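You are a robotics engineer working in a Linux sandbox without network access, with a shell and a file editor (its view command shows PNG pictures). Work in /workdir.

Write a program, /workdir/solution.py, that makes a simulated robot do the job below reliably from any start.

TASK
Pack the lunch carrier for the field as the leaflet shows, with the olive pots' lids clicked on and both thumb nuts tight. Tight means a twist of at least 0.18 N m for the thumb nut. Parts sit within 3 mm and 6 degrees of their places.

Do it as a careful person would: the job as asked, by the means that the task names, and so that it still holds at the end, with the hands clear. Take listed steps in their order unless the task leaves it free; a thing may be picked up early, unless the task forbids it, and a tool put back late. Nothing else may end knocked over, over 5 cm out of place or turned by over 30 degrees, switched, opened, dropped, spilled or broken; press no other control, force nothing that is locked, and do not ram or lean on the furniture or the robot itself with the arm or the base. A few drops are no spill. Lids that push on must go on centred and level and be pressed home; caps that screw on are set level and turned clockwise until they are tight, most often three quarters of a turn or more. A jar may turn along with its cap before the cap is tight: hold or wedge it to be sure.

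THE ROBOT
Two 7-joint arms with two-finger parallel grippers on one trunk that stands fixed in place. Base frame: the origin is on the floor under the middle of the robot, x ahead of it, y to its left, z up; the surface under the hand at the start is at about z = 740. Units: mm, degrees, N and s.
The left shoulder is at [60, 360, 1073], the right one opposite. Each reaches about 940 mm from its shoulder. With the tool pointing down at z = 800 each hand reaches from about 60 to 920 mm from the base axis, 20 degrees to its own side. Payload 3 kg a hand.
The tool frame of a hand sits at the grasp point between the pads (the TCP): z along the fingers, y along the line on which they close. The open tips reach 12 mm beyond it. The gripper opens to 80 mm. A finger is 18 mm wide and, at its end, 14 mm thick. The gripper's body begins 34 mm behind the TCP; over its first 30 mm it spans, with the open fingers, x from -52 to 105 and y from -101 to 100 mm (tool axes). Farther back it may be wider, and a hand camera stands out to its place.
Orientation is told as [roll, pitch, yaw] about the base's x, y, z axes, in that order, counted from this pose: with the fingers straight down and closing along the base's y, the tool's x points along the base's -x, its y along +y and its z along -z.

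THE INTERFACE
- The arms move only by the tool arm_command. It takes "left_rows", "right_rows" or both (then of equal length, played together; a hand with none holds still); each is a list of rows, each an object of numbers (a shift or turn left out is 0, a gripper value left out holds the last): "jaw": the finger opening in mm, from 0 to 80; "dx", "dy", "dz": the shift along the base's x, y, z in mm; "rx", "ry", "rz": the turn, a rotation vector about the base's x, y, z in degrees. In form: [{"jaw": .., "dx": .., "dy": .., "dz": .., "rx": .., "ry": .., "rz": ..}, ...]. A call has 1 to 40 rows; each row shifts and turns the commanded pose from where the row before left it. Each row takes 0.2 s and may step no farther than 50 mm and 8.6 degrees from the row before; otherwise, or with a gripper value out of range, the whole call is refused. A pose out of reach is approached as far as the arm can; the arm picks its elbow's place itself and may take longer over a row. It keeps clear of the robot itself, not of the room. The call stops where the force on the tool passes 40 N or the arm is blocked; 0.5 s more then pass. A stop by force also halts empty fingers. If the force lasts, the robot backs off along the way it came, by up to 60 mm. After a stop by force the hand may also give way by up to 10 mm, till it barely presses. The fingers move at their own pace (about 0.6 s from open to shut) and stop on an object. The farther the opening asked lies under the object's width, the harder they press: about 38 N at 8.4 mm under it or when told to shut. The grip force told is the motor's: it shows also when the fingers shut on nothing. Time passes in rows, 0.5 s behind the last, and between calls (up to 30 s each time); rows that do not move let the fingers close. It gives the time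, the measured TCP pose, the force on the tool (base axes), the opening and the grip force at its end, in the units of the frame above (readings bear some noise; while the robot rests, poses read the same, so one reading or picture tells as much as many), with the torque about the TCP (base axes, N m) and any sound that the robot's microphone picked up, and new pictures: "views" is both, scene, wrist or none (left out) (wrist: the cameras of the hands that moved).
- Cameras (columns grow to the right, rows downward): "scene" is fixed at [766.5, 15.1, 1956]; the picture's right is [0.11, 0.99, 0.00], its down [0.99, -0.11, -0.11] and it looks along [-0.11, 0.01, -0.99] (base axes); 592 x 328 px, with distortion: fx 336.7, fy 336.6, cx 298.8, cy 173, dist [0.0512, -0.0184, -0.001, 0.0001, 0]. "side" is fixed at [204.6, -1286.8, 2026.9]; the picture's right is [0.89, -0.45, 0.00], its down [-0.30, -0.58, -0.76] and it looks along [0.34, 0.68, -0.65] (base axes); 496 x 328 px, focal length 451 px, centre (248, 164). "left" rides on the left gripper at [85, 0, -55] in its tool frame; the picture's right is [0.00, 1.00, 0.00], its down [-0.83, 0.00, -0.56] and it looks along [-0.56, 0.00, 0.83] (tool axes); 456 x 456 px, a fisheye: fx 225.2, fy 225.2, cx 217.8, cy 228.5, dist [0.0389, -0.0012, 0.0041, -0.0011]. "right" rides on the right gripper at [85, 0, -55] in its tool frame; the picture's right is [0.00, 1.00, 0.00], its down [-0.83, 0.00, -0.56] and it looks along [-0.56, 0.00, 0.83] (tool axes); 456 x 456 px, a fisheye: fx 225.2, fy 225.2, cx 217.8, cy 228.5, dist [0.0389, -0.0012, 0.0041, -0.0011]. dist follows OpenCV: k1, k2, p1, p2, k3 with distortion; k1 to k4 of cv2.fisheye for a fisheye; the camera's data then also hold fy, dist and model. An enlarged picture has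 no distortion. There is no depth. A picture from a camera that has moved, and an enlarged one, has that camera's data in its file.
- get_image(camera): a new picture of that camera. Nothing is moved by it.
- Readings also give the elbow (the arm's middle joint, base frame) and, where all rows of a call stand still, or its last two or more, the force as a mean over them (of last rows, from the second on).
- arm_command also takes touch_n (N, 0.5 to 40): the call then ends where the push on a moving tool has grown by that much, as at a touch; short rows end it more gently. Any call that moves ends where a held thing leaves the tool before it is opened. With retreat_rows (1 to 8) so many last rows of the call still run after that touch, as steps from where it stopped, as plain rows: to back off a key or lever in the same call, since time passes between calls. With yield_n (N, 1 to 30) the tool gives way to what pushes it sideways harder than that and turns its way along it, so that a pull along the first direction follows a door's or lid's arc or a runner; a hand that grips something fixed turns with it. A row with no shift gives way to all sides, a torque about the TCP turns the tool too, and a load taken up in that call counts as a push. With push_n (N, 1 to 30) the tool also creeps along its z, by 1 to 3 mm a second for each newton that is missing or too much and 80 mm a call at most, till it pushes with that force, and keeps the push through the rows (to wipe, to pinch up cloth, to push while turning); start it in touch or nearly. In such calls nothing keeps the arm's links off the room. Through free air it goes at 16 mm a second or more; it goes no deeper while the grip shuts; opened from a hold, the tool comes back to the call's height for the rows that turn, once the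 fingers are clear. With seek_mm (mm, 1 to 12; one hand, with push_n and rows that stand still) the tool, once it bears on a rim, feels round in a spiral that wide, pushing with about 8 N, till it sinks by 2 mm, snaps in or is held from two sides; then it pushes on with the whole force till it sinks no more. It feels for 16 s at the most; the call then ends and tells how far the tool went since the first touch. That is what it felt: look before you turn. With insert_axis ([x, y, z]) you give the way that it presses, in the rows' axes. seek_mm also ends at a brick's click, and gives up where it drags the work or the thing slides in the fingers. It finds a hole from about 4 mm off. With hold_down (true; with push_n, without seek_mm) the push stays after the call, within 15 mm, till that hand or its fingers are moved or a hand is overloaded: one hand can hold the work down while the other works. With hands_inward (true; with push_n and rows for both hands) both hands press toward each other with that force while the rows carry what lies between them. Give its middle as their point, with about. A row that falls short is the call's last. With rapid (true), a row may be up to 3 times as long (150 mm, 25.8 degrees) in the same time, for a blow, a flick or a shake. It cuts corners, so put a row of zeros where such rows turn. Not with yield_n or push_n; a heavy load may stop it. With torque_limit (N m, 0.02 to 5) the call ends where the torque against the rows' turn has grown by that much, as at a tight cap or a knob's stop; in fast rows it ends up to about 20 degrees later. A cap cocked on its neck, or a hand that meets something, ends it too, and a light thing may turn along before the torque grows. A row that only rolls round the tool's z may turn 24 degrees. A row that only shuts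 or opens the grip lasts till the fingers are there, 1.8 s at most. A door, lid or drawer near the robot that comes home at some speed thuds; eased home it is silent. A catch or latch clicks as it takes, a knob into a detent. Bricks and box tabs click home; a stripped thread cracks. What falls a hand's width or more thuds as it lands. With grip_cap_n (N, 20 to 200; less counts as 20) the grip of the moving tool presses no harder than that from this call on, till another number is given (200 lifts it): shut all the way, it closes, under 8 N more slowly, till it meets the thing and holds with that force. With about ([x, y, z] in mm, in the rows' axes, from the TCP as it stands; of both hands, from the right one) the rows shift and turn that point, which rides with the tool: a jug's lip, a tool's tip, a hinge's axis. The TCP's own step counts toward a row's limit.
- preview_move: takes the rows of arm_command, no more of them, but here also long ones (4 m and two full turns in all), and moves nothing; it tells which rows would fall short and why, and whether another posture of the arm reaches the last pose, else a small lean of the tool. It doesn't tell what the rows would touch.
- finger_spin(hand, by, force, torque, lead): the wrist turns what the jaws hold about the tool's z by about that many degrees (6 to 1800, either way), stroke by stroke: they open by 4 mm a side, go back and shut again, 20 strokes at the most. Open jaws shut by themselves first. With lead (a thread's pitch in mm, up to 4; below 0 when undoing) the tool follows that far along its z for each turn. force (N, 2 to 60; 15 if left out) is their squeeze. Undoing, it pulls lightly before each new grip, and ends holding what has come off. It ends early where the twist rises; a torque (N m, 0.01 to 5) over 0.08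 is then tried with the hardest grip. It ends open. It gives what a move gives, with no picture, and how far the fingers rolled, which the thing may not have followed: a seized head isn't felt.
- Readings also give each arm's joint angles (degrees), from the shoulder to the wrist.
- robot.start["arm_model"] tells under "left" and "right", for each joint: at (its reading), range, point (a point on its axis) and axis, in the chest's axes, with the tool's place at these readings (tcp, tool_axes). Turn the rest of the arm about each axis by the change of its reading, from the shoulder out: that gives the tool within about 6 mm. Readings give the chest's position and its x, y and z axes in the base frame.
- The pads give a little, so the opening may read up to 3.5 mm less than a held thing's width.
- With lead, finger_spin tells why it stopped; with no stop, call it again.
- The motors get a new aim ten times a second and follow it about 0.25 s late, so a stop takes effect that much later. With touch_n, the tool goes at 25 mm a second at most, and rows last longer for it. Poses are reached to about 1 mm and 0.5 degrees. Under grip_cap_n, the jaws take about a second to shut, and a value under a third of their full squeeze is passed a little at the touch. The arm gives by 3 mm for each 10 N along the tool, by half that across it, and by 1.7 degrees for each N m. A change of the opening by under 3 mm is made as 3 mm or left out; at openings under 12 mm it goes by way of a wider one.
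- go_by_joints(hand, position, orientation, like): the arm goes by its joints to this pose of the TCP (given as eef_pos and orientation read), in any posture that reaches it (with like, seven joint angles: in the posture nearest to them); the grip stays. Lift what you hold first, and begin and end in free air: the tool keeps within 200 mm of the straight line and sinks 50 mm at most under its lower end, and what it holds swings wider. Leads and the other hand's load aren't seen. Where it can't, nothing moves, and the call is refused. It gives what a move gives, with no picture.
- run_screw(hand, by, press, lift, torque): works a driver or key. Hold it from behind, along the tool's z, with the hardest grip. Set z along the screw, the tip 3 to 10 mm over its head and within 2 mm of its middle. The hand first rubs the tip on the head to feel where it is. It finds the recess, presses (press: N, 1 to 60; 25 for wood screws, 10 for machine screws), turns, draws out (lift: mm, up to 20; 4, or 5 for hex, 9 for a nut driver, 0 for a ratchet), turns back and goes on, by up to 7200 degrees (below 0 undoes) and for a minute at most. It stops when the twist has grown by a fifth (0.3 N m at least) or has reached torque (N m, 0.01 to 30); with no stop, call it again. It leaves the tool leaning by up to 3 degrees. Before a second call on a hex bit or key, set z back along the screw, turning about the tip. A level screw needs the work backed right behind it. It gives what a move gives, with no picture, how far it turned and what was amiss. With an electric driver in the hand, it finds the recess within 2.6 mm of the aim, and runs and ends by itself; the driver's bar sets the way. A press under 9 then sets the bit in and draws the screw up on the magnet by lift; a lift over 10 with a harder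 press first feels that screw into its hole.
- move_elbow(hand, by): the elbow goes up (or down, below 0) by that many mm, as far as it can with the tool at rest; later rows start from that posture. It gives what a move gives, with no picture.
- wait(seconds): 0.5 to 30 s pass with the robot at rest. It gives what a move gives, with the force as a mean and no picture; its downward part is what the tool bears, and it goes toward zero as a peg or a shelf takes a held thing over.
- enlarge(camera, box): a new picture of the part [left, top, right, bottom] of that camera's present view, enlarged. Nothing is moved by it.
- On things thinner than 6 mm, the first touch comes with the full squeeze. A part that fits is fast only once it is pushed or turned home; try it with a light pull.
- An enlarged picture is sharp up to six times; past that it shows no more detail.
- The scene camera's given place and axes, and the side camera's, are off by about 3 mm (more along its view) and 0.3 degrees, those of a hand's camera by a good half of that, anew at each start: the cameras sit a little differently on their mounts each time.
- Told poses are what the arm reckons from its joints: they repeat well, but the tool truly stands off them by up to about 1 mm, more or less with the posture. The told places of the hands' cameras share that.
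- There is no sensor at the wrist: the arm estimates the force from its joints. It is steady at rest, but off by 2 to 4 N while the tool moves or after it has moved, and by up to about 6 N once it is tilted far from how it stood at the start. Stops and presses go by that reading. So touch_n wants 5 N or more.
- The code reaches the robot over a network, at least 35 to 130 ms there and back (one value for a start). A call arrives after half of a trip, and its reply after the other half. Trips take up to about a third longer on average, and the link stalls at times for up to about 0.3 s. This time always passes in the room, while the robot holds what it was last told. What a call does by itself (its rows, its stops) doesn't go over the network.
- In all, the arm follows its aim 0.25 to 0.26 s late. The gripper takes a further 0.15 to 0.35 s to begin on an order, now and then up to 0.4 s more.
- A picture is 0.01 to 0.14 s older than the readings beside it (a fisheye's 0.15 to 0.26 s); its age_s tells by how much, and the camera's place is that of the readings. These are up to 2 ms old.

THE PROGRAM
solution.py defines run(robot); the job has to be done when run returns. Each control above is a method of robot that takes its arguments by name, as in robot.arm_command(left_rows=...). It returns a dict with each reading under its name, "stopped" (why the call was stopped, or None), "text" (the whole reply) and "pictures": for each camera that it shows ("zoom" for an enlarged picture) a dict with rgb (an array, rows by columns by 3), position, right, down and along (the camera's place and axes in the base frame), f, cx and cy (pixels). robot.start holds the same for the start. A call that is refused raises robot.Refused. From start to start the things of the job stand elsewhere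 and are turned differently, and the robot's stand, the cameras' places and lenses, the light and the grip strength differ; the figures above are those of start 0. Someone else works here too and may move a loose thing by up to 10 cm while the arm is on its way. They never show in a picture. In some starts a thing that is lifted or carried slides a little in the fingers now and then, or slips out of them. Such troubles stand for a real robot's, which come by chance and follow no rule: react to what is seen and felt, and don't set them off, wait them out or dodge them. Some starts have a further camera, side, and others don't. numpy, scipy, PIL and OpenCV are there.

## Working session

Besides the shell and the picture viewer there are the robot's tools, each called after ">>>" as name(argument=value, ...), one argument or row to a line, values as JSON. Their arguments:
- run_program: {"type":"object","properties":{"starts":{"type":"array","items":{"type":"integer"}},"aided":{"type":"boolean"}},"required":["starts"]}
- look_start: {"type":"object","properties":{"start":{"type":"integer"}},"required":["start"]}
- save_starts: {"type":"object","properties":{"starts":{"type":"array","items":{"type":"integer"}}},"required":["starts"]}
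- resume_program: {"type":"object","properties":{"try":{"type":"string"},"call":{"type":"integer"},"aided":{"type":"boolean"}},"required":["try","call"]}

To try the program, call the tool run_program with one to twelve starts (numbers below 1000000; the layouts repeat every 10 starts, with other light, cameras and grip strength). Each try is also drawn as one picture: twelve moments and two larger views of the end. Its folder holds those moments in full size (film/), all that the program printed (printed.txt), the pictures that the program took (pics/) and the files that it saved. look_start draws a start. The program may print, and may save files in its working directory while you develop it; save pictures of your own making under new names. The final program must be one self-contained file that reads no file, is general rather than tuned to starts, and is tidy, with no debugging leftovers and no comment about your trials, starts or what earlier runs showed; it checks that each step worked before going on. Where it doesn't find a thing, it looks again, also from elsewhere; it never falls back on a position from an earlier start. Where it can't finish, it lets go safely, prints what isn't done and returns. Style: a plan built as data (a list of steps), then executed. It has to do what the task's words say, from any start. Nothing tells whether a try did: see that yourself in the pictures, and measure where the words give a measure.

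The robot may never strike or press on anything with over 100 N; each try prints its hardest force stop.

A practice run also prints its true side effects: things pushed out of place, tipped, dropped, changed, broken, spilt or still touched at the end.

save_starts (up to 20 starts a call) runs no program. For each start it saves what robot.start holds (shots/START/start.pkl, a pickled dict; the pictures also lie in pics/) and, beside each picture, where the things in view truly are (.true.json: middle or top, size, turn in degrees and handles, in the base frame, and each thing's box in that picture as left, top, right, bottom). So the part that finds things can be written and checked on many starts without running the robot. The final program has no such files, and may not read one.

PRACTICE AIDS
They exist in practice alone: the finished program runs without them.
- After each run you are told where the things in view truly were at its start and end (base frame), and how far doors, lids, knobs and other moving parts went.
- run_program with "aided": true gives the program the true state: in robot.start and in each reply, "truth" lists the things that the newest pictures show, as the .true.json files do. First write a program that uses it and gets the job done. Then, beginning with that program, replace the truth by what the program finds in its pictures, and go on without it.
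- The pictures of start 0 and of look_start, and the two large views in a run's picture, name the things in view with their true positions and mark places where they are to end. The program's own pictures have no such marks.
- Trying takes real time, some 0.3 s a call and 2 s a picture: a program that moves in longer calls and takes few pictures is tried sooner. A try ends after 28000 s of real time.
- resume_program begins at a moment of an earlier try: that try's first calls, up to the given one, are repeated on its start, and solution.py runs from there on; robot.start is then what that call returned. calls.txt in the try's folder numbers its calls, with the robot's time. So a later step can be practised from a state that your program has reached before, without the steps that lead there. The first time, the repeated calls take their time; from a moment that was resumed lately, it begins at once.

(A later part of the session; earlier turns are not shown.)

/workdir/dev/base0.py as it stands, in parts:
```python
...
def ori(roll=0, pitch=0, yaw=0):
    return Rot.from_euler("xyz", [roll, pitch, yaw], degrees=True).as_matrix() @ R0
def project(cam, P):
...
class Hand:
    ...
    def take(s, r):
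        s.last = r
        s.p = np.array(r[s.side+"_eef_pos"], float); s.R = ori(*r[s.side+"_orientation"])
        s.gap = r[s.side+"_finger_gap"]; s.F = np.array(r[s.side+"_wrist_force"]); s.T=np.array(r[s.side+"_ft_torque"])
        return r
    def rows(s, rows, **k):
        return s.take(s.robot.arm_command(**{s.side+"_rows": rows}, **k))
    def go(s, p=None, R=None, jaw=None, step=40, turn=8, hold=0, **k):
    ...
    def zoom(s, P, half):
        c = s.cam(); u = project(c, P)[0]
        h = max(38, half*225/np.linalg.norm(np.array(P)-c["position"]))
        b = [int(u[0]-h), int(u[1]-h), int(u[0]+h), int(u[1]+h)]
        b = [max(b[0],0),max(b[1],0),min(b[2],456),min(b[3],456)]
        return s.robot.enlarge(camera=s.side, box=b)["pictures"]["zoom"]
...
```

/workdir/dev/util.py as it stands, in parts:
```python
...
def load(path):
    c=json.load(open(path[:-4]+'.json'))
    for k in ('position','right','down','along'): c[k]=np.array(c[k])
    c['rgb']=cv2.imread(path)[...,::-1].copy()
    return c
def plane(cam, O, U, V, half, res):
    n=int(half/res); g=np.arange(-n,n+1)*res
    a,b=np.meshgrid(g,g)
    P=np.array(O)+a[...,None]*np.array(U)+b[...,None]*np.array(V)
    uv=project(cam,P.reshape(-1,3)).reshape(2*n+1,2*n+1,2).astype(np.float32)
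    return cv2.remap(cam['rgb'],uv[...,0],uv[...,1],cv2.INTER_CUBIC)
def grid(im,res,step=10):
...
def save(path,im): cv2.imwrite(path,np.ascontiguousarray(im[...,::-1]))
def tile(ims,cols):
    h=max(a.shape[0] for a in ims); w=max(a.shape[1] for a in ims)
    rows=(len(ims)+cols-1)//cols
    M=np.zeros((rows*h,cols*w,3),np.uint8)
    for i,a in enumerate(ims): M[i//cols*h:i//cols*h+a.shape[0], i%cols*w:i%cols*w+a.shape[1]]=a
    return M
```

```bash
cd /workdir; head -15 runs/005_start0/printed.txt; cat > dev/cal0.py <<'EOF'
from util import *
from scipy.optimize import least_squares
from scipy.ndimage import map_coordinates, gaussian_filter, gaussian_filter1d
def corrected(c,x):
    A=np.array([c['right'],c['down'],c['along']])
    U,_,Vt=np.linalg.svd(A); A=U@Vt
    B=Rot.from_rotvec(x[3:6]).as_matrix().T@A
    d=dict(c); d['position']=c['position']+x[:3]@A; d['right'],d['down'],d['along']=B
    return d
def rays(c,uv):
    d=np.c_[(uv[:,0]-c['cx'])/c['f'],(uv[:,1]-c['cy'])/c['f'],np.ones(len(uv))]
    return d@np.array([c['right'],c['down'],c['along']])
def onplane(c,uv,z):
    d=rays(c,uv); return c['position']+d*((z-c['position'][2])/d[:,2])[:,None]
def ring_edges(c,C,r,reach,feat,sign=1,n=180,angles=None):
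    a=np.linspace(0,2*np.pi,n,endpoint=False) if angles is None else angles
    N=np.c_[np.cos(a),np.sin(a),0*a]; t=np.linspace(-reach,reach,81)
    P=np.array(C)+N[:,None]*(r+t)[None,:,None]
    uv=project(c,P.reshape(-1,3)).reshape(len(a),81,2)
    v=map_coordinates(feat,[uv[...,1],uv[...,0]],order=1,cval=np.nan)
    g=gaussian_filter1d(v,2,axis=1,order=1)*sign if sign else abs(gaussian_filter1d(v,2,axis=1,order=1))
    ok=~np.isnan(g).any(1); g=np.nan_to_num(g)
    i=g.argmax(1).clip(1,79); k=np.arange(len(a))
    sub=(g[k,i-1]-g[k,i+1])/(2*(g[k,i-1]-2*g[k,i]+g[k,i+1])-1e-12)
    tt=t[i]+sub.clip(-1,1)*(t[1]-t[0])
    return project(c,np.array(C)+N*(r+tt)[:,None])[ok], g[k,i][ok], a[ok]
def chroma(rgb):
    f=gaussian_filter(rgb.astype(float),(0.7,0.7,0))+5
    return (f[...,0]-f[...,2])
if __name__=="__main__":
    run=sys.argv[1]
    fs=sorted(glob.glob(run+'/pics/*zoom.png')); log=json.load(open(run+'/log.json'))
    for side in ('left','right'):
        V=[(load(f),l) for f,l in zip(fs,log) if l['side']==side]
        E=[]
        for c,l in V:
            uv,g,a=ring_edges(c,[810,20,743],64,6,chroma(c['rgb']))
            keep=(abs(np.cos(a))>0.3)&(g>0.4*np.median(g))
            E.append(uv[keep])
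        def res(x,split=False):
            r=[np.linalg.norm(onplane(corrected(c,x),uv,x[8])[:,:2]-x[6:8],axis=1)-x[9] for (c,l),uv in zip(V,E)]
            return r if split else np.concatenate(r)
        s=least_squares(res,[0,0,0,0,0,0,810,20,743,64],loss='cauchy',f_scale=0.3,x_scale=[1,1,1,.003,.003,.003,1,1,1,1])
        x=s.x; print(side,x[:3].round(2),np.degrees(x[3:6]).round(3),x[6:].round(2),np.median(abs(s.fun)))
        for (c,l),uv in zip(V,E):
            P=onplane(corrected(c,x),uv,x[8])[:,:2]
            q=least_squares(lambda q:np.linalg.norm(P-q[:2],axis=1)-q[2],x[[6,7,9]],loss='cauchy',f_scale=0.2)
            print('  ',l['p'],l['o'],(q.x-x[[6,7,9]]).round(2),len(uv),np.median(abs(q.fun)).round(2))
EOF
python3 dev/cal0.py runs/005_start0
```

```text
left [700.  20. 960.] [699.8  19.3 959.9] [0.0, 0.0, 0.0] [ 84.8   0.  -56.3] [18.3, 38.4, 13.0, 79.9, -9.1, 62.7, 32.8] [-1.  -0.8  1.6] [0.08, -0.08, -0.01]
left [ 660.   20. 1080.] [ 660.5   19.8 1080. ] [0.0, 0.0, 0.0] [ 84.7   0.1 -56.5] [18.3, 26.3, 14.4, 81.6, -6.6, 73.0, 33.2] [-1.1  0.4  2.1] [-0.01, -0.07, -0.09]
left [770.  20. 960.] [769.8  20.3 960. ] [0.0, 0.0, 0.0] [ 84.5  -0.1 -56.3] [20.1, 55.7, 11.0, 49.4, -9.4, 75.6, 28.8] [-0.4  0.4  0.2] [-0.03, 0.01, -0.05]
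left [ 770.   20. 1000.] [769.2  19.5 967.3] [0.1, 3.7, 0.0] [ 84.91   0.3  -56.24] [21.6, 64.2, 11.1, 32.2, -8.4, 87.4, 27.4] [ 0.3 -0.1  1.3] [0.0, 0.24, 0.11]
left [630.  20. 960.] [629.8  20.5 960.5] [-0.3, -14.9, 0.0] [ 8.500e+01  1.000e-02 -5.625e+01] [20.7, 21.7, 11.8, 110.2, -19.7, 37.1, 45.7] [-1.2 -0.3 -0.3] [-0.08, -0.08, 0.1]
left [746.4  83.6 960. ] [747.   83.4 959.5] [0.1, -0.1, -45.0] [ 84.61   0.1  -56.35] [8.1, 42.8, 19.9, 74.0, -14.7, 65.6, -15.9] [-0.7  1.1 -0.5] [-0.17, -0.03, -0.02]
left [810. 110. 960.] [809.1 109.7 960. ] [0.1, 0.3, -89.8] [ 84.9    0.29 -56.26] [7.7, 58.8, 23.8, 46.5, -20.9, 77.9, -64.7] [-1.4 -1.3  2.5] [0.05, -0.06, 0.08]
left [ 810.  170. 1080.] [ 809.8  170.6 1080.1] [0.1, -0.2, -90.3] [ 84.9   -0.25 -56.5 ] [5.8, 55.1, 23.4, 34.6, -18.9, 92.4, -71.5] [-2.   0.4  1.3] [-0.04, -0.16, -0.14]
left [ 810.   60. 1000.] [ 809.5  157.5 1070.9] [0.3, 1.9, -90.4] [ 84.8   -0.19 -56.02] [10.1, 60.0, 20.3, 25.9, -19.5, 95.8, -71.6] [-0.4 -0.3 -0.7] [0.14, 0.01, -0.02]
left [873.6  83.6 960. ] [ 809.9  156.6 1068.1] [0.2, 1.9, -90.9] [ 84.62  -0.   -56.23] [10.0, 58.9, 19.2, 28.4, -18.3, 94.4, -72.0] [-1.3 -1.   0.8] [0.0, -0.15, 0.07]
left [870.  20. 960.] [ 810.   151.1 1063.3] [0.1, 1.9, -94.8] [ 8.479e+01 -4.000e-02 -5.612e+01] [10.3, 59.1, 19.5, 28.7, -18.6, 93.9, -75.4] [ 0.  -0.6  1.9] [0.1, 0.13, 0.08]
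left [810.  60. 960.] [808.7  90.7 994.3] [0.3, 0.8, -91.4] [ 84.71  -0.16 -56.12] [15.3, 67.2, 19.3, 24.1, -18.6, 89.9, -68.5] [-1.8 -2.1  0.5] [0.21, -0.16, 0.11]
left [700.  20. 960.] [699.8  20.5 959.1] [0.0, -0.3, -0.1] [ 84.81  -0.15 -56.24] [23.3, 37.7, 6.3, 80.5, -4.5, 61.8, 30.3] [-0.8 -0.6  0.5] [0.15, 0.06, 0.03]
left [765.  -57.9 960. ] [752.1 -43.5 960. ] [-0.1, 0.3, 48.7] [ 8.468e+01  4.000e-02 -5.586e+01] [30.5, 66.0, -1.2, 30.2, 1.4, 83.8, 78.6] [-0.8 -0.9  0.6] [0.14, 0.09, 0.09]
left [700.  20. 960.] [700.1  20.3 959.5] [0.0, 0.0, -0.1] [ 8.47e+01 -5.00e-02 -5.66e+01] [23.5, 37.8, 5.9, 80.0, -4.0, 62.3, 29.9] [-2.8  0.9 -0.6] [-0.16, -0.27, -0.01]
left [0.27 1.04 3.23] [ 0.033 -0.12   0.075] [810.53  20.13 744.86  63.83] 0.19662962766459557
   [699.8, 19.3, 959.9] [0.0, 0.0, 0.0] [-0.12  0.22 -0.03] 146 0.06
   [660.5, 19.8, 1080.0] [0.0, 0.0, 0.0] [0.01 0.18 0.05] 146 0.05
   [769.8, 20.3, 960.0] [0.0, 0.0, 0.0] [-0.02  0.13 -0.06] 146 0.05
   [769.2, 19.5, 967.3] [0.1, 3.7, 0.0] [-2.8  -0.69 -0.33] 146 0.09
   [629.8, 20.5, 960.5] [-0.3, -14.9, 0.0] [ 0.02 -0.23  0.11] 146 0.07
   [747.0, 83.4, 959.5] [0.1, -0.1, -45.0] [ 0.17 -0.08 -0.05] 146 0.06
   [809.1, 109.7, 960.0] [0.1, 0.3, -89.8] [-0.15  0.06 -0.09] 146 0.06
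   [809.8, 170.6, 1080.1] [0.1, -0.2, -90.3] [-0.49  0.53 -0.02] 146 0.06
   [809.5, 157.5, 1070.9] [0.3, 1.9, -90.4] [-2.73  0.05 -0.22] 146 0.09
   [809.9, 156.6, 1068.1] [0.2, 1.9, -90.9] [ 0.09 -0.29 -0.01] 146 0.05
   [810.0, 151.1, 1063.3] [0.1, 1.9, -94.8] [0.34 0.38 0.01] 146 0.05
   [808.7, 90.7, 994.3] [0.3, 0.8, -91.4] [ 0.05 -1.31  0.31] 146 0.05
   [699.8, 20.5, 959.1] [0.0, -0.3, -0.1] [-0.07 -0.   -0.01] 146 0.06
   [752.1, -43.5, 960.0] [-0.1, 0.3, 48.7] [ 0.28 -0.51  0.01] 146 0.06
   [700.1, 20.3, 959.5] [0.0, 0.0, -0.1] [ 0.16 -0.05  0.06] 146 0.06
right [ 3.01  1.63 -0.6 ] [-0.07  -0.409  0.1  ] [810.69  20.84 745.94  63.86] 0.1698451779060548
   [699.5, 19.3, 959.8] [0.1, 0.0, 0.0] [-0.22  0.21 -0.06] 146 0.07
   [659.9, 20.5, 1080.4] [0.1, 0.0, 0.0] [ 0.04 -0.03  0.03] 146 0.06
   [764.1, 19.4, 964.6] [-0.3, 0.1, 0.0] [-0.81 -0.8  -0.34] 146 0.06
   [764.1, 19.3, 964.9] [-0.3, 0.1, 0.0] [0.14 0.16 0.  ] 146 0.06
   [629.9, 20.3, 959.9] [0.2, -14.9, -0.2] [-0.01 -0.16  0.03] 146 0.08
   [747.0, -44.2, 960.3] [0.0, -0.2, 45.4] [0.44 0.52 0.14] 146 0.04
   [807.4, -70.8, 959.6] [0.0, -0.2, 89.6] [-0.06  0.05 -0.01] 146 0.05
   [809.1, -89.7, 999.9] [-0.4, -0.1, 89.9] [-0.14 -0.19 -0.04] 146 0.06
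   [808.1, -89.1, 1000.0] [-0.4, 0.4, 89.9] [-0.39 -1.51 -0.22] 146 0.06
   [808.3, -89.2, 998.9] [-0.4, 0.4, 90.4] [-0.14 -0.07 -0.03] 146 0.06
   [807.7, -88.1, 998.8] [-0.5, 0.4, 91.4] [ 0.42 -0.01 -0.09] 146 0.06
   [806.9, -80.1, 993.6] [-0.6, 0.3, 91.0] [1.64 2.25 0.18] 146 0.07
   [699.6, 19.0, 959.8] [0.2, -0.2, 0.3] [0.14 0.06 0.06] 146 0.06
   [738.6, 66.7, 959.7] [0.1, 0.0, -36.1] [-0.83  0.03 -0.27] 144 0.07
   [700.0, 20.2, 960.4] [0.1, -0.1, 0.2] [ 0.06  0.08 -0.02] 146 0.06
```

```bash
cd /workdir; cat dev/base0.py > solution.py; cat >> solution.py <<'EOF'
def run(robot):
    L, R = Hand(robot,"left"), Hand(robot,"right")
    log=[]
    def shot(H, name, P, half, dist, pitch=0, yaw=0):
        Rm = ori(0, pitch, yaw)
        p = np.array(P) - dist*(Rm @ [-0.5636,0,0.826]) - Rm @ [85,0,-55]
        H.go(p,Rm,hold=3); print(name, H.p-p, H.last["stopped"])
        H.zoom(P, half); log.append(dict(side=H.side,name=name,P=P))
    shot(L,"pepper",[615,200,759],28,170,-48)
    shot(L,"pepper2",[615,200,759],28,200,30)
    L.go([600,200,950],ori())
    shot(L,"handle",[741,219,761],100,300,-40,26)
    shot(L,"handle2",[741,219,745],100,230,15,26)
    L.go([700,245,950],ori())
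    shot(L,"red",[911,245,770],95,250,-5)
    shot(L,"red2",[911,245,770],95,270,-30)
    L.go([700,245,950],ori())
    shot(L,"red3",[911,245,770],95,260,0,-30)
    L.go([700,300,950],ori())
    shot(L,"cream",[784,453,770],95,230,10,0)
    shot(L,"cream2",[784,453,770],95,250,0,90)
    shot(L,"cream3",[784,453,770],95,250,-35,90)
    shot(L,"cream4",[704,453,785],25,200,-35,90)
    L.go([550,330,1050],ori())
    shot(R,"nut",[607,-391,746],20,190,-42)
    shot(R,"plid",[605,-294,745],35,190,-42)
    shot(R,"pot",[623,-159,754],35,190,-42)
    shot(R,"bread",[639,-29,752],65,200,-42)
    shot(R,"bread2",[639,-29,752],65,200,30)
    R.go([650,-300,950],ori())
    shot(R,"lid",[821,-373,750],75,200,-35)
    shot(R,"lid2",[821,-373,750],75,200,5)
    shot(R,"blue",[819,-183,770],95,230,5)
    shot(R,"blue2",[819,-183,770],95,230,-20)
    shot(R,"blue3",[819,-183,770],95,230,0,60)
    json.dump(log,open("log.json","w"))
EOF
```

```text
(no output)
```

>>> run_program(
  starts=[0],
)

```text
start 0: the program ran to its end; ended at 67 s after 48 calls; force stops 0; side effects: none; picture: runs/006_start0/film.png
truly, at the start (base frame, mm): carrier frame middle [810.0, 20.0, 835.0], turned -90.0 degrees; red lunch tin middle [911.0, 245.0, 767.0], turned -75.0 degrees; stuffed pepper middle [596.0, 341.0, 759.0], turned -81.0 degrees; stuffed pepper middle [594.0, 273.0, 759.0], turned -66.0 degrees; stuffed pepper middle [615.0, 200.0, 759.0], turned -50.0 degrees; stuffed pepper middle [697.0, 73.0, 759.0], turned -11.0 degrees; blue lunch tin middle [819.0, -183.0, 767.0], turned -94.0 degrees; olive pot middle [623.0, -159.0, 754.0], turned -91.0 degrees; olive pot middle [705.0, -142.0, 754.0], turned -98.0 degrees; cream lunch tin middle [784.0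, 453.0, 767.0], turned 1.0 degrees; sesame bread ring middle [639.0, -29.0, 752.0], turned -78.0 degrees; carrier lid middle [821.0, -373.0, 751.0], turned -99.0 degrees; carrier handle middle [741.0, 219.0, 761.0], turned -64.0 degrees; olive pot lid middle [605.0, -294.0, 745.0], turned -93.0 degrees; olive pot lid middle [688.0, -289.0, 745.0], turned -112.0 degrees; thumb nut middle [607.0, -391.0, 746.0], turned -78.0 degrees
truly, at the end (base frame, mm): carrier frame middle [810.0, 20.0, 835.0], turned -90.0 degrees; red lunch tin middle [911.0, 245.0, 767.0], turned -75.0 degrees; stuffed pepper middle [596.0, 341.0, 759.0], turned -81.0 degrees; stuffed pepper middle [594.0, 273.0, 759.0], turned -66.0 degrees; stuffed pepper middle [615.0, 200.0, 759.0], turned -50.0 degrees; stuffed pepper middle [697.0, 73.0, 759.0], turned -11.0 degrees; blue lunch tin middle [819.0, -183.0, 767.0], turned -94.0 degrees; olive pot middle [623.0, -159.0, 754.0], turned -91.0 degrees; olive pot middle [705.0, -142.0, 754.0], turned -98.0 degrees; cream lunch tin middle [784.0, 453.0, 767.0], turned 1.0 degrees; sesame bread ring middle [639.0, -29.0, 752.0], turned -78.0 degrees; carrier lid middle [821.0, -373.0, 751.0], turned -99.0 degrees; carrier handle middle [741.0, 219.0, 761.0], turned -64.0 degrees; olive pot lid middle [605.0, -294.0, 745.0], turned -93.0 degrees; olive pot lid middle [688.0, -289.0, 745.0], turned -112.0 degrees; thumb nut middle [607.0, -391.0, 746.0], turned -78.0 degrees
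pepper [-0.18592889 -0.5        -0.32225454] None
pepper2 [-0.09377581  0.5         0.0040005 ] None
handle [-0.82250634  0.56215017  0.35221359] None
handle2 [ 0.44489378 -0.21765595  0.16875562] None
red [-0.30862135  0.2        -0.05149074] None
red2 [0.48265842 0.1        0.37641166] None
red3 [-0.40826075 -0.368       0.14      ] None
cream [-0.28903062 -0.6         0.52107863] None
cream2 [-0.3  0.1  0.4] None
cream3 [ 0.5        -0.11257062 -0.03861192] None
cream4 [ 0.          0.41501795 -0.47101646] None
nut [-0.17721566  0.1         0.3208968 ] None
plid [-0.07721566  0.1        -0.4791032 ] None
pot [ 0.12278434 -0.2         0.5208968 ] None
bread [-0.36183262  0.1         0.25374064] None
bread2 [ 0.10622419 -0.5        -0.1959995 ] None
lid [ 0.71501795 -0.4         0.52898354] None
lid2 [-0.09004582  0.1        -0.29661292] None
blue [ 0.19389483  0.5        -0.05594684] None
blue2 [ 0.50248123 -0.6         0.123965  ] None
blue3 [-0.286      -0.55101828 -0.58      ] None
```

```bash
cd /workdir; cat > dev/geo.py <<'EOF'
from cal0 import *
X={'left':np.r_[0.27,1.04,3.23,np.radians([0.033,-0.12,0.075])],'right':np.r_[3.01,1.63,-0.6,np.radians([-0.07,-0.409,0.1])]}
run='runs/006_start0'
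fs=sorted(glob.glob(run+'/pics/*zoom.png')); log=json.load(open(run+'/log.json'))
V={l['name']:corrected(load(f),X[l['side']]) for f,l in zip(fs,log)}
def side(n,P,half,step=5,px=500):
    c=V[n]; d=np.array(P)-c['position']; d[2]=0; d/=np.linalg.norm(d); U=[d[1],-d[0],0]
    res=2*half/px
    im=grid(plane(c,P,U,[0,0,-1],half,res),res,step); cv2.putText(im,n+str(P),(30,30),0,0.5,(255,255,255),1); return im
if __name__=="__main__":
    save('tmp/a.png',tile([side('pepper',[615.5,200,760],26),side('nut',[607.5,-391,750],20),side('plid',[605.5,-294,750],35),side('pot',[623.5,-159,750],35),side('bread',[639.5,-29,750],60,10),side('lid',[821.5,-373,750],75,10),side('handle',[741.5,219,760],100,10),side('cream3',[784.5,453,780],100,10),side('cream4',[705,453,780],30)],3))
EOF
python3 dev/geo.py
```

```text
(no output)
```

View /workdir/tmp/a.png

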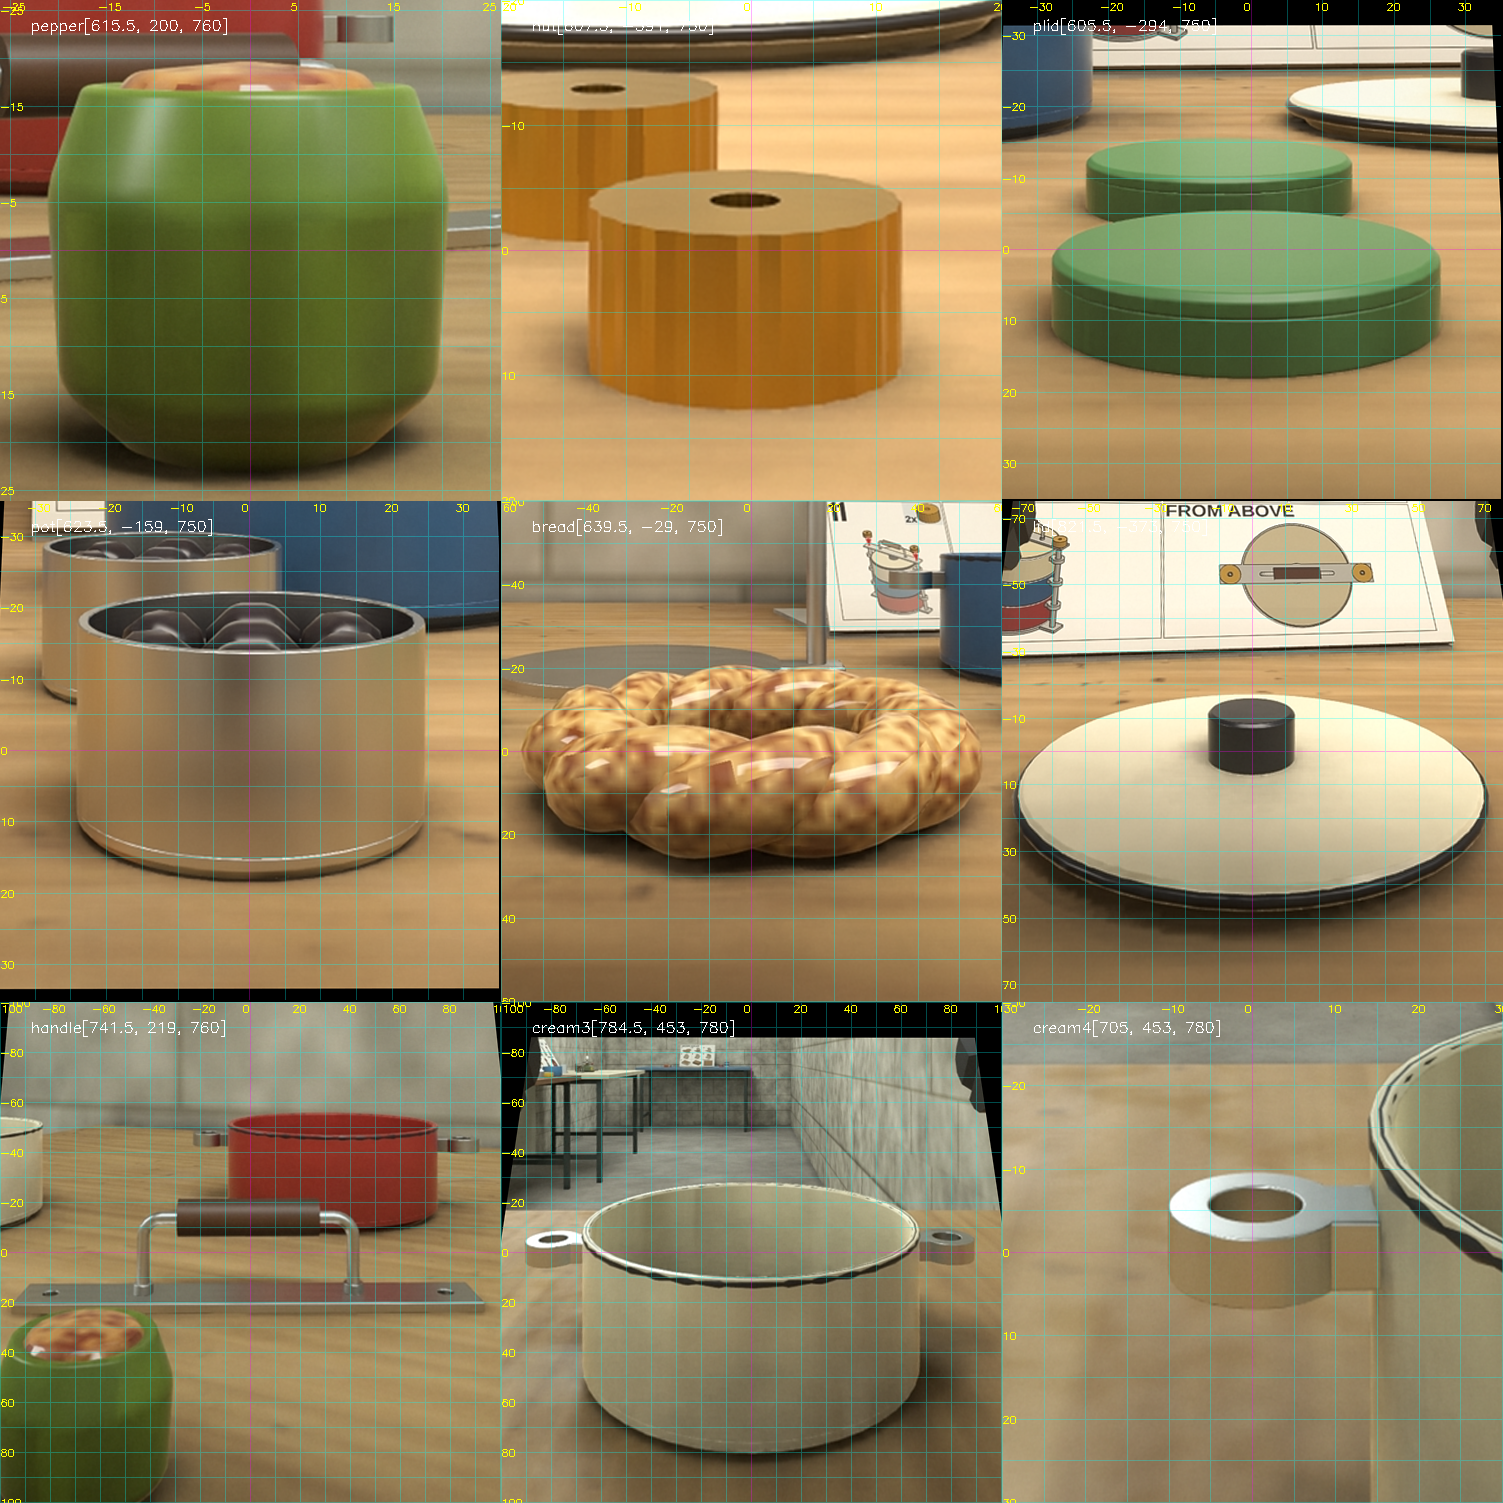

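```bash
cd /workdir; cat > dev/geo2.py <<'EOF'
from geo import *
def top(n,c,yaw,half,px=600,step=10):
    a=np.radians(yaw); U=[np.cos(a),np.sin(a),0]; W=[np.sin(a),-np.cos(a),0]; res=2*half/px
    im=grid(plane(V[n],c,U,W,half,res),res,step)
    im=np.clip((im/255.)**0.7*255,0,255).astype(np.uint8)
    cv2.putText(im,n+str(c),(30,30),0,0.5,(255,255,255),1); return im
save('tmp/a.png',tile([top('red',[911.5,245,762],-75,70),top('red2',[911.5,245,762],-75,70),top('red3',[911.5,245,762],-75,70),
 top('blue',[819.5,-183,750],-94,70),top('blue2',[819.5,-183,750],-94,70),top('blue3',[819.5,-183,750],-94,70),
 top('cream',[784.5,453,793.5],1,70),top('cream2',[784.5,453,743],1,70),top('bread2',[639.5,-29,752],-78,60)],3))
EOF
python3 dev/geo2.py
```

```text
(no output)
```

View /workdir/tmp/a.png

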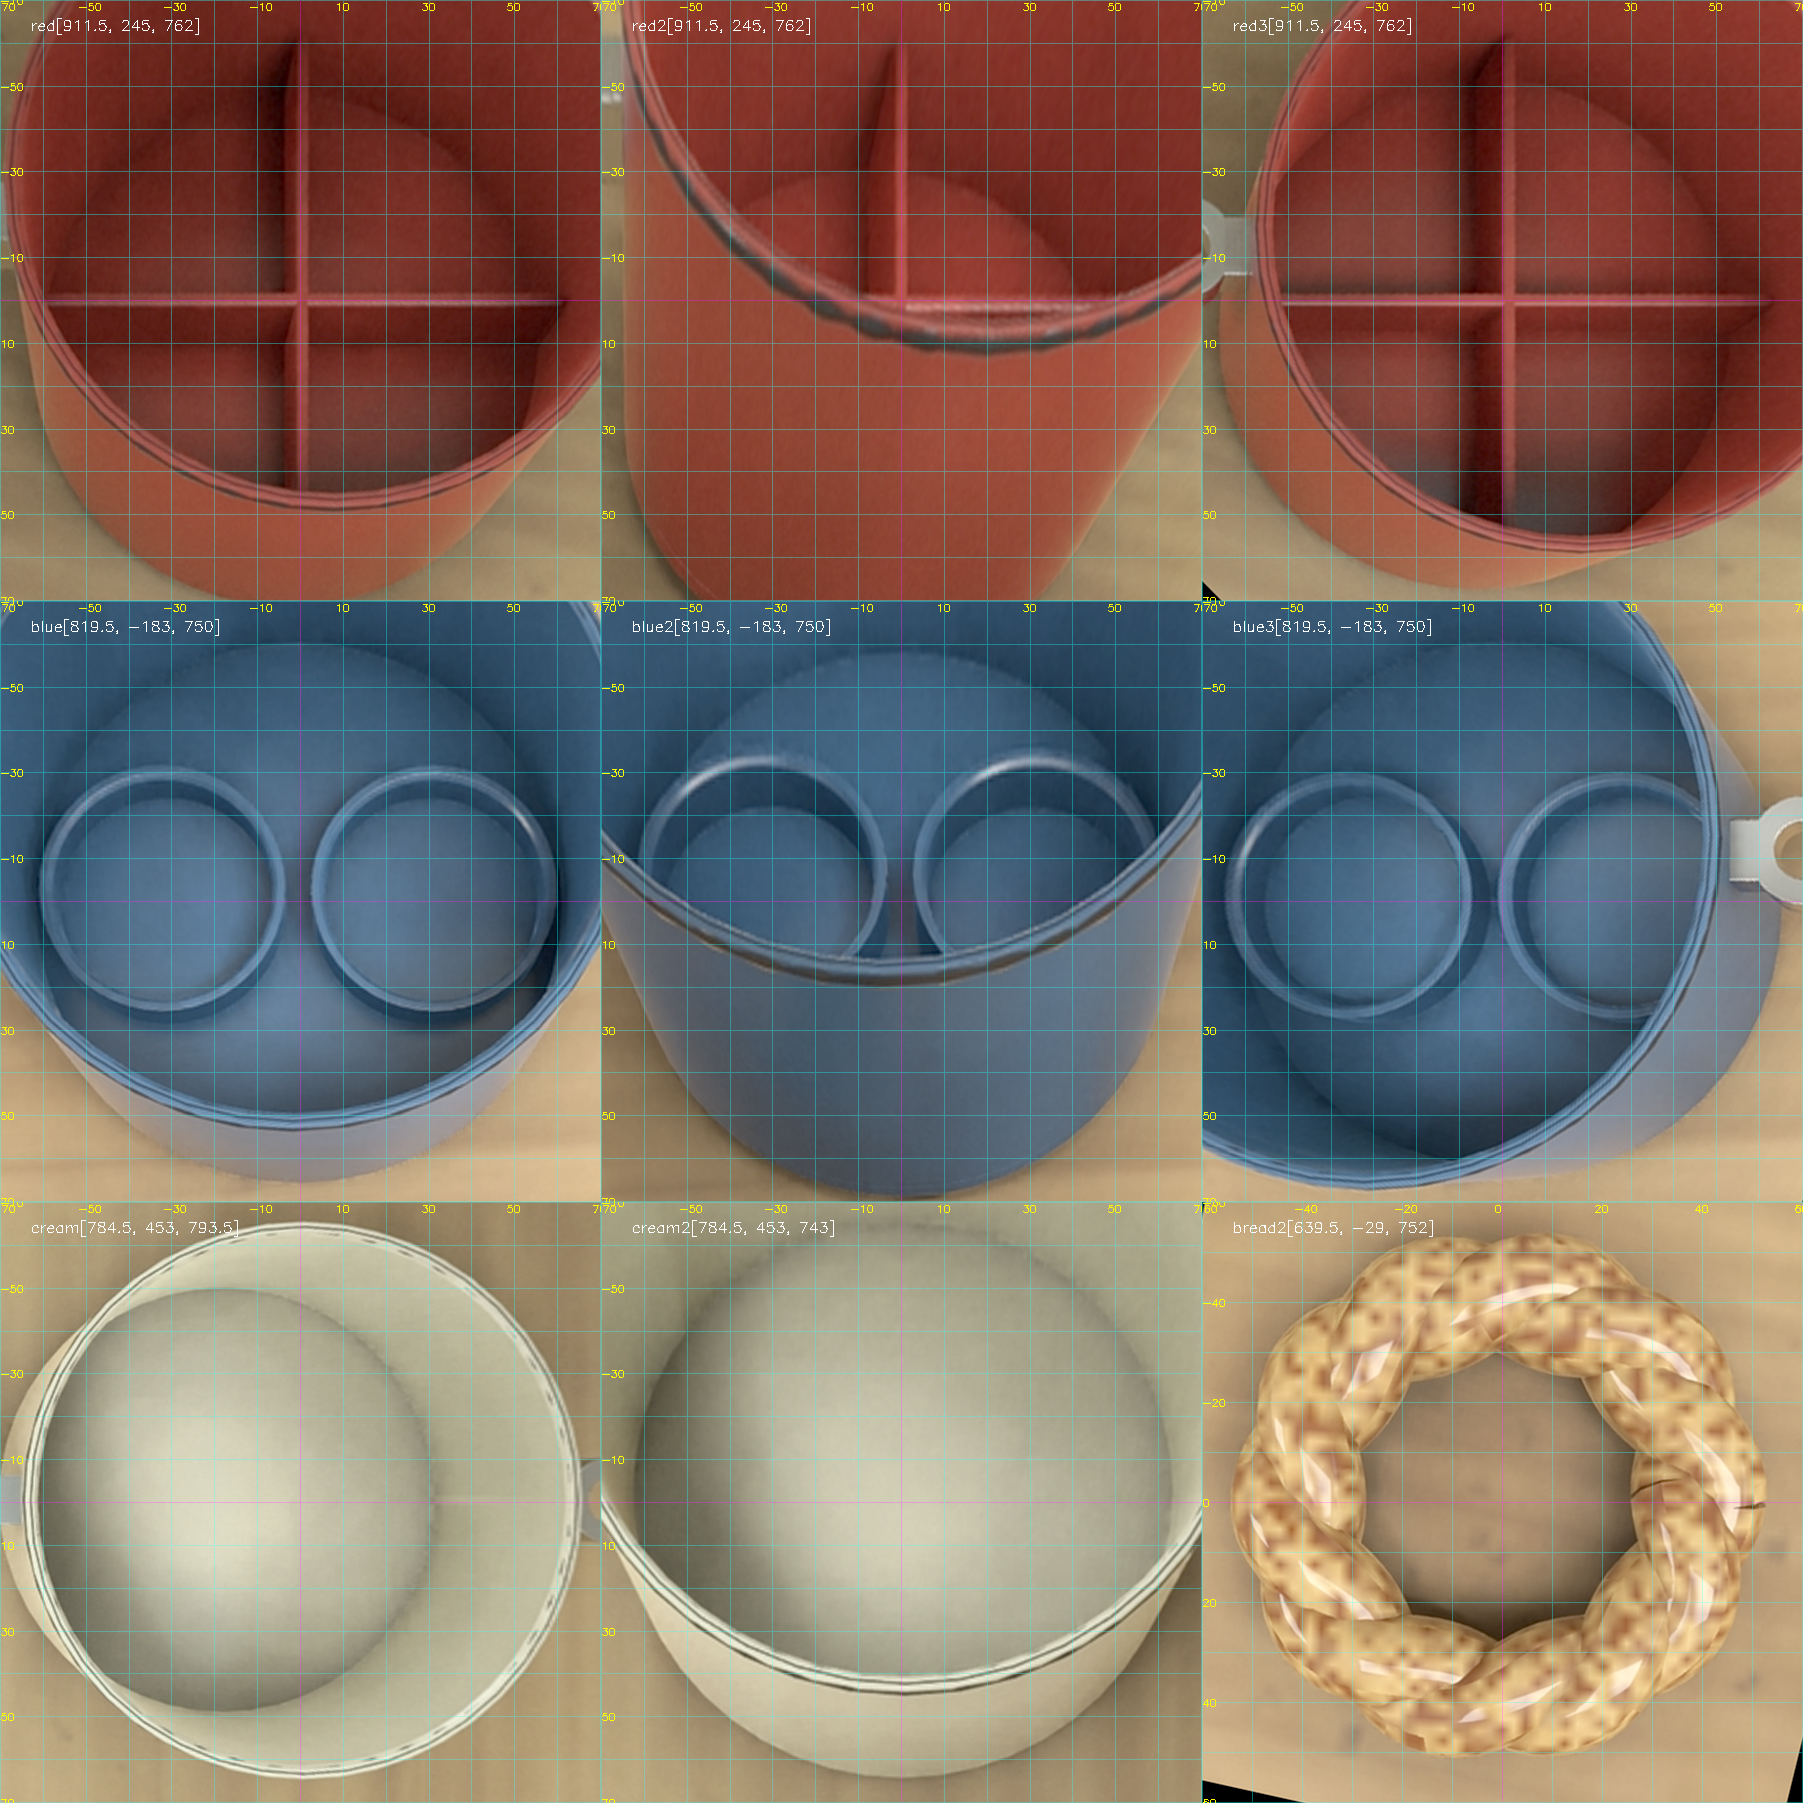

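```bash
cd /workdir; cat dev/base0.py > solution.py; cat >> solution.py <<'EOF'
def run(robot):
    L, R = Hand(robot,"left"), Hand(robot,"right")
    R.go([880,-160,1020], ori(0,-40,0), hold=3)
    R.go([910,-160,990], ori(0,-45,0), hold=3, views="wrist")
    for b in ([170,190,246,266],[130,190,206,266],[170,230,246,306],[130,230,206,306]):
        robot.enlarge(camera="right", box=b)
    R.go([600,-330,1050], ori())
    def show(t): print(t, L.p, L.last["left_orientation"], L.F, L.last["left_ft_torque"], L.gap, L.last["left_finger_force"], L.last["clock"], L.last["stopped"], L.last["left_joint angles"])
    L.go([700,200,900], ori(0,0,-90)); show("there")
    for i in range(3): L.rows([{"dx":0.0}]); show("zero")
    for i in range(5): L.rows([{"dx":0.3}]); show("dx.3")
    for i in range(5): L.rows([{"dy":-0.3}]); show("dy-.3")
    for i in range(3): L.rows([{"rz":0.3}]); show("rz.3")
    for i in range(3): L.rows([{"dz":-2}]); show("dz-2")
    for i in range(4): L.go([700,200,890], ori(0,0,-90)); show("fix")
    L.take(robot.wait(seconds=1)); show("wait"); print(L.last["text"])
    # red tin
    C=np.array([911.5,245,0]); a=np.radians(195+15)
    G=C+63.5*np.array([np.cos(a),np.sin(a),0]); Rm=ori(0,0,-90+30)
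    L.go(G+[0,0,850],Rm,jaw=20,hold=2); show("above")
    L.go(G+[0,0,790],Rm,step=15,hold=1); show("down")
    L.rows([{"jaw":0}]); show("grip"); print(L.last["text"])
    L.rows([{"dx":0.0}]*3,views="wrist"); show("grip")
    L.go(G+[0,0,850],Rm,step=15,hold=3,views="both"); show("up")
    robot.enlarge(camera="left", box=[0,0,456,456])
EOF
```

```text
(no output)
```

>>> run_program(
  starts=[0],
)

```text
start 0: the program ran to its end; ended at 36 s after 38 calls; force stops 0; side effects: none; picture: runs/007_start0/film.png
truly, at the start (base frame, mm): carrier frame middle [810.0, 20.0, 835.0], turned -90.0 degrees; red lunch tin middle [911.0, 245.0, 767.0], turned -75.0 degrees; stuffed pepper middle [596.0, 341.0, 759.0], turned -81.0 degrees; stuffed pepper middle [594.0, 273.0, 759.0], turned -66.0 degrees; stuffed pepper middle [615.0, 200.0, 759.0], turned -50.0 degrees; stuffed pepper middle [697.0, 73.0, 759.0], turned -11.0 degrees; blue lunch tin middle [819.0, -183.0, 767.0], turned -94.0 degrees; olive pot middle [623.0, -159.0, 754.0], turned -91.0 degrees; olive pot middle [705.0, -142.0, 754.0], turned -98.0 degrees; cream lunch tin middle [784.0, 453.0, 767.0], turned 1.0 degrees; sesame bread ring middle [639.0, -29.0, 752.0], turned -78.0 degrees; carrier lid middle [821.0, -373.0, 751.0], turned -99.0 degrees; carrier handle middle [741.0, 219.0, 761.0], turned -64.0 degrees; olive pot lid middle [605.0, -294.0, 745.0], turned -93.0 degrees; olive pot lid middle [688.0, -289.0, 745.0], turned -112.0 degrees; thumb nut middle [607.0, -391.0, 746.0], turned -78.0 degrees
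truly, at the end (base frame, mm): carrier frame middle [810.0, 20.0, 835.0], turned -90.0 degrees; red lunch tin middle [911.0, 245.0, 767.0], turned -75.0 degrees; stuffed pepper middle [596.0, 341.0, 759.0], turned -81.0 degrees; stuffed pepper middle [594.0, 273.0, 759.0], turned -66.0 degrees; stuffed pepper middle [615.0, 200.0, 759.0], turned -50.0 degrees; stuffed pepper middle [697.0, 73.0, 759.0], turned -11.0 degrees; blue lunch tin middle [819.0, -183.0, 767.0], turned -94.0 degrees; olive pot middle [623.0, -159.0, 754.0], turned -91.0 degrees; olive pot middle [705.0, -142.0, 754.0], turned -98.0 degrees; cream lunch tin middle [784.0, 453.0, 767.0], turned 1.0 degrees; sesame bread ring middle [639.0, -29.0, 752.0], turned -78.0 degrees; carrier lid middle [821.0, -373.0, 751.0], turned -99.0 degrees; carrier handle middle [741.0, 219.0, 761.0], turned -64.0 degrees; olive pot lid middle [605.0, -294.0, 745.0], turned -93.0 degrees; olive pot lid middle [688.0, -289.0, 745.0], turned -112.0 degrees; thumb nut middle [607.0, -391.0, 746.0], turned -78.0 degrees
ne [5.1, 31.9, 9.9, 101.5, -6.8, 47.4, -71.7]
wait [700.  200.2 890.5] [-0.2, -0.1, -89.8] [-0.2  0.9  1.7] [-0.08, 0.01, 0.1] 80.1 0.1 29.1 None [5.1, 31.9, 9.9, 101.5, -6.8, 47.4, -71.7]
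clock: 29.1
left_eef_pos: [700.0, 200.2, 890.5]
left_orientation: [-0.2, -0.1, -89.8]
left_wrist_force: [-0.2, 0.9, 1.7]
left_mean force: [-0.18, 0.93, 1.71]
left_ft_torque: [-0.08, 0.01, 0.1]
left_finger_gap: 80.1
left_finger_force: 0.1
left_joint angles: [5.1, 31.9, 9.9, 101.5, -6.8, 47.4, -71.7]
left_elbow: [294.1, 324.9, 1297.8]
right_eef_pos: [601.1, -329.7, 1050.6]
right_orientation: [0.0, 0.1, -0.2]
right_wrist_force: [-0.2, -0.5, 0.6]
right_mean force: [-0.26, -0.61, 0.7]
right_ft_torque: [-0.1, -0.08, -0.2]
right_finger_gap: 80.1
right_finger_force: 0.1
right_joint angles: [-1.5, 0.3, 4.7, 121.3, -0.1, 58.6, 3.4]
right_elbow: [144.2, -355.0, 1389.2]
chest position: [-0.1, 0.1, 1072.9]
chest axes: [[1.0, 0.0, 0.0], [0.0, 1.0, 0.0], [0.0, 0.0, 1.0]]
above [854.1 213.3 849.3] [0.1, -0.4, -60.3] [-0.5  4.1  2. ] [-0.47, 0.09, 0.01] 20.1 0.0 31.7 None [11.0, 74.0, -1.7, 31.9, 2.0, 73.9, -50.3]
down [854.2 213.3 849.5] [0.1, -0.4, -60.3] [-0.5  4.1  2. ] [-0.46, 0.09, 0.0] 20.1 0.1 32.5 None [11.0, 73.9, -1.7, 31.9, 2.0, 73.8, -50.4]
grip [854.2 213.3 849.5] [0.1, -0.4, -60.3] [-0.6  4.2  2. ] [-0.46, 0.08, 0.0] 0.0 28.5 33.4 None [11.0, 73.9, -1.7, 31.9, 2.0, 73.8, -50.4]
clock: 33.4
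left_eef_pos: [854.2, 213.3, 849.5]
left_orientation: [0.1, -0.4, -60.3]
left_wrist_force: [-0.6, 4.2, 2.0]
left_mean force: [-0.49, 4.11, 1.96]
left_ft_torque: [-0.46, 0.08, 0.0]
left_finger_gap: 0.0
left_finger_force: 28.5
left_joint angles: [11.0, 73.9, -1.7, 31.9, 2.0, 73.8, -50.4]
left_elbow: [381.2, 300.1, 1080.9]
right_eef_pos: [601.1, -329.7, 1050.6]
right_orientation: [-0.1, 0.1, -0.2]
right_wrist_force: [-0.8, -0.6, 0.9]
right_mean force: [-0.62, -0.63, 0.8]
right_ft_torque: [-0.09, -0.2, -0.15]
right_finger_gap: 80.1
right_finger_force: 0.0
right_joint angles: [-1.5, 0.3, 4.7, 121.3, -0.1, 58.6, 3.4]
right_elbow: [144.2, -355.0, 1389.2]
left joints allow a turn about the tool's z of: [160.0, -170.0]
chest position: [-0.1, 0.1, 1072.9]
chest axes: [[1.0, 0.0, 0.0], [0.0, 1.0, 0.0], [0.0, 0.0, 1.0]]
grip [854.2 213.3 849.4] [0.1, -0.4, -60.3] [-0.5  4.1  2. ] [-0.47, 0.07, 0.02] 0.0 29.6 34.5 None [11.0, 73.9, -1.7, 31.9, 2.0, 73.8, -50.4]
up [854.2 213.2 850.2] [0.3, 0.1, -60.3] [-1.4  3.1  2.2] [-0.3, -0.09, -0.06] 0.0 28.7 35.9 None [11.1, 76.0, -1.8, 27.9, 1.5, 75.9, -50.1]
```

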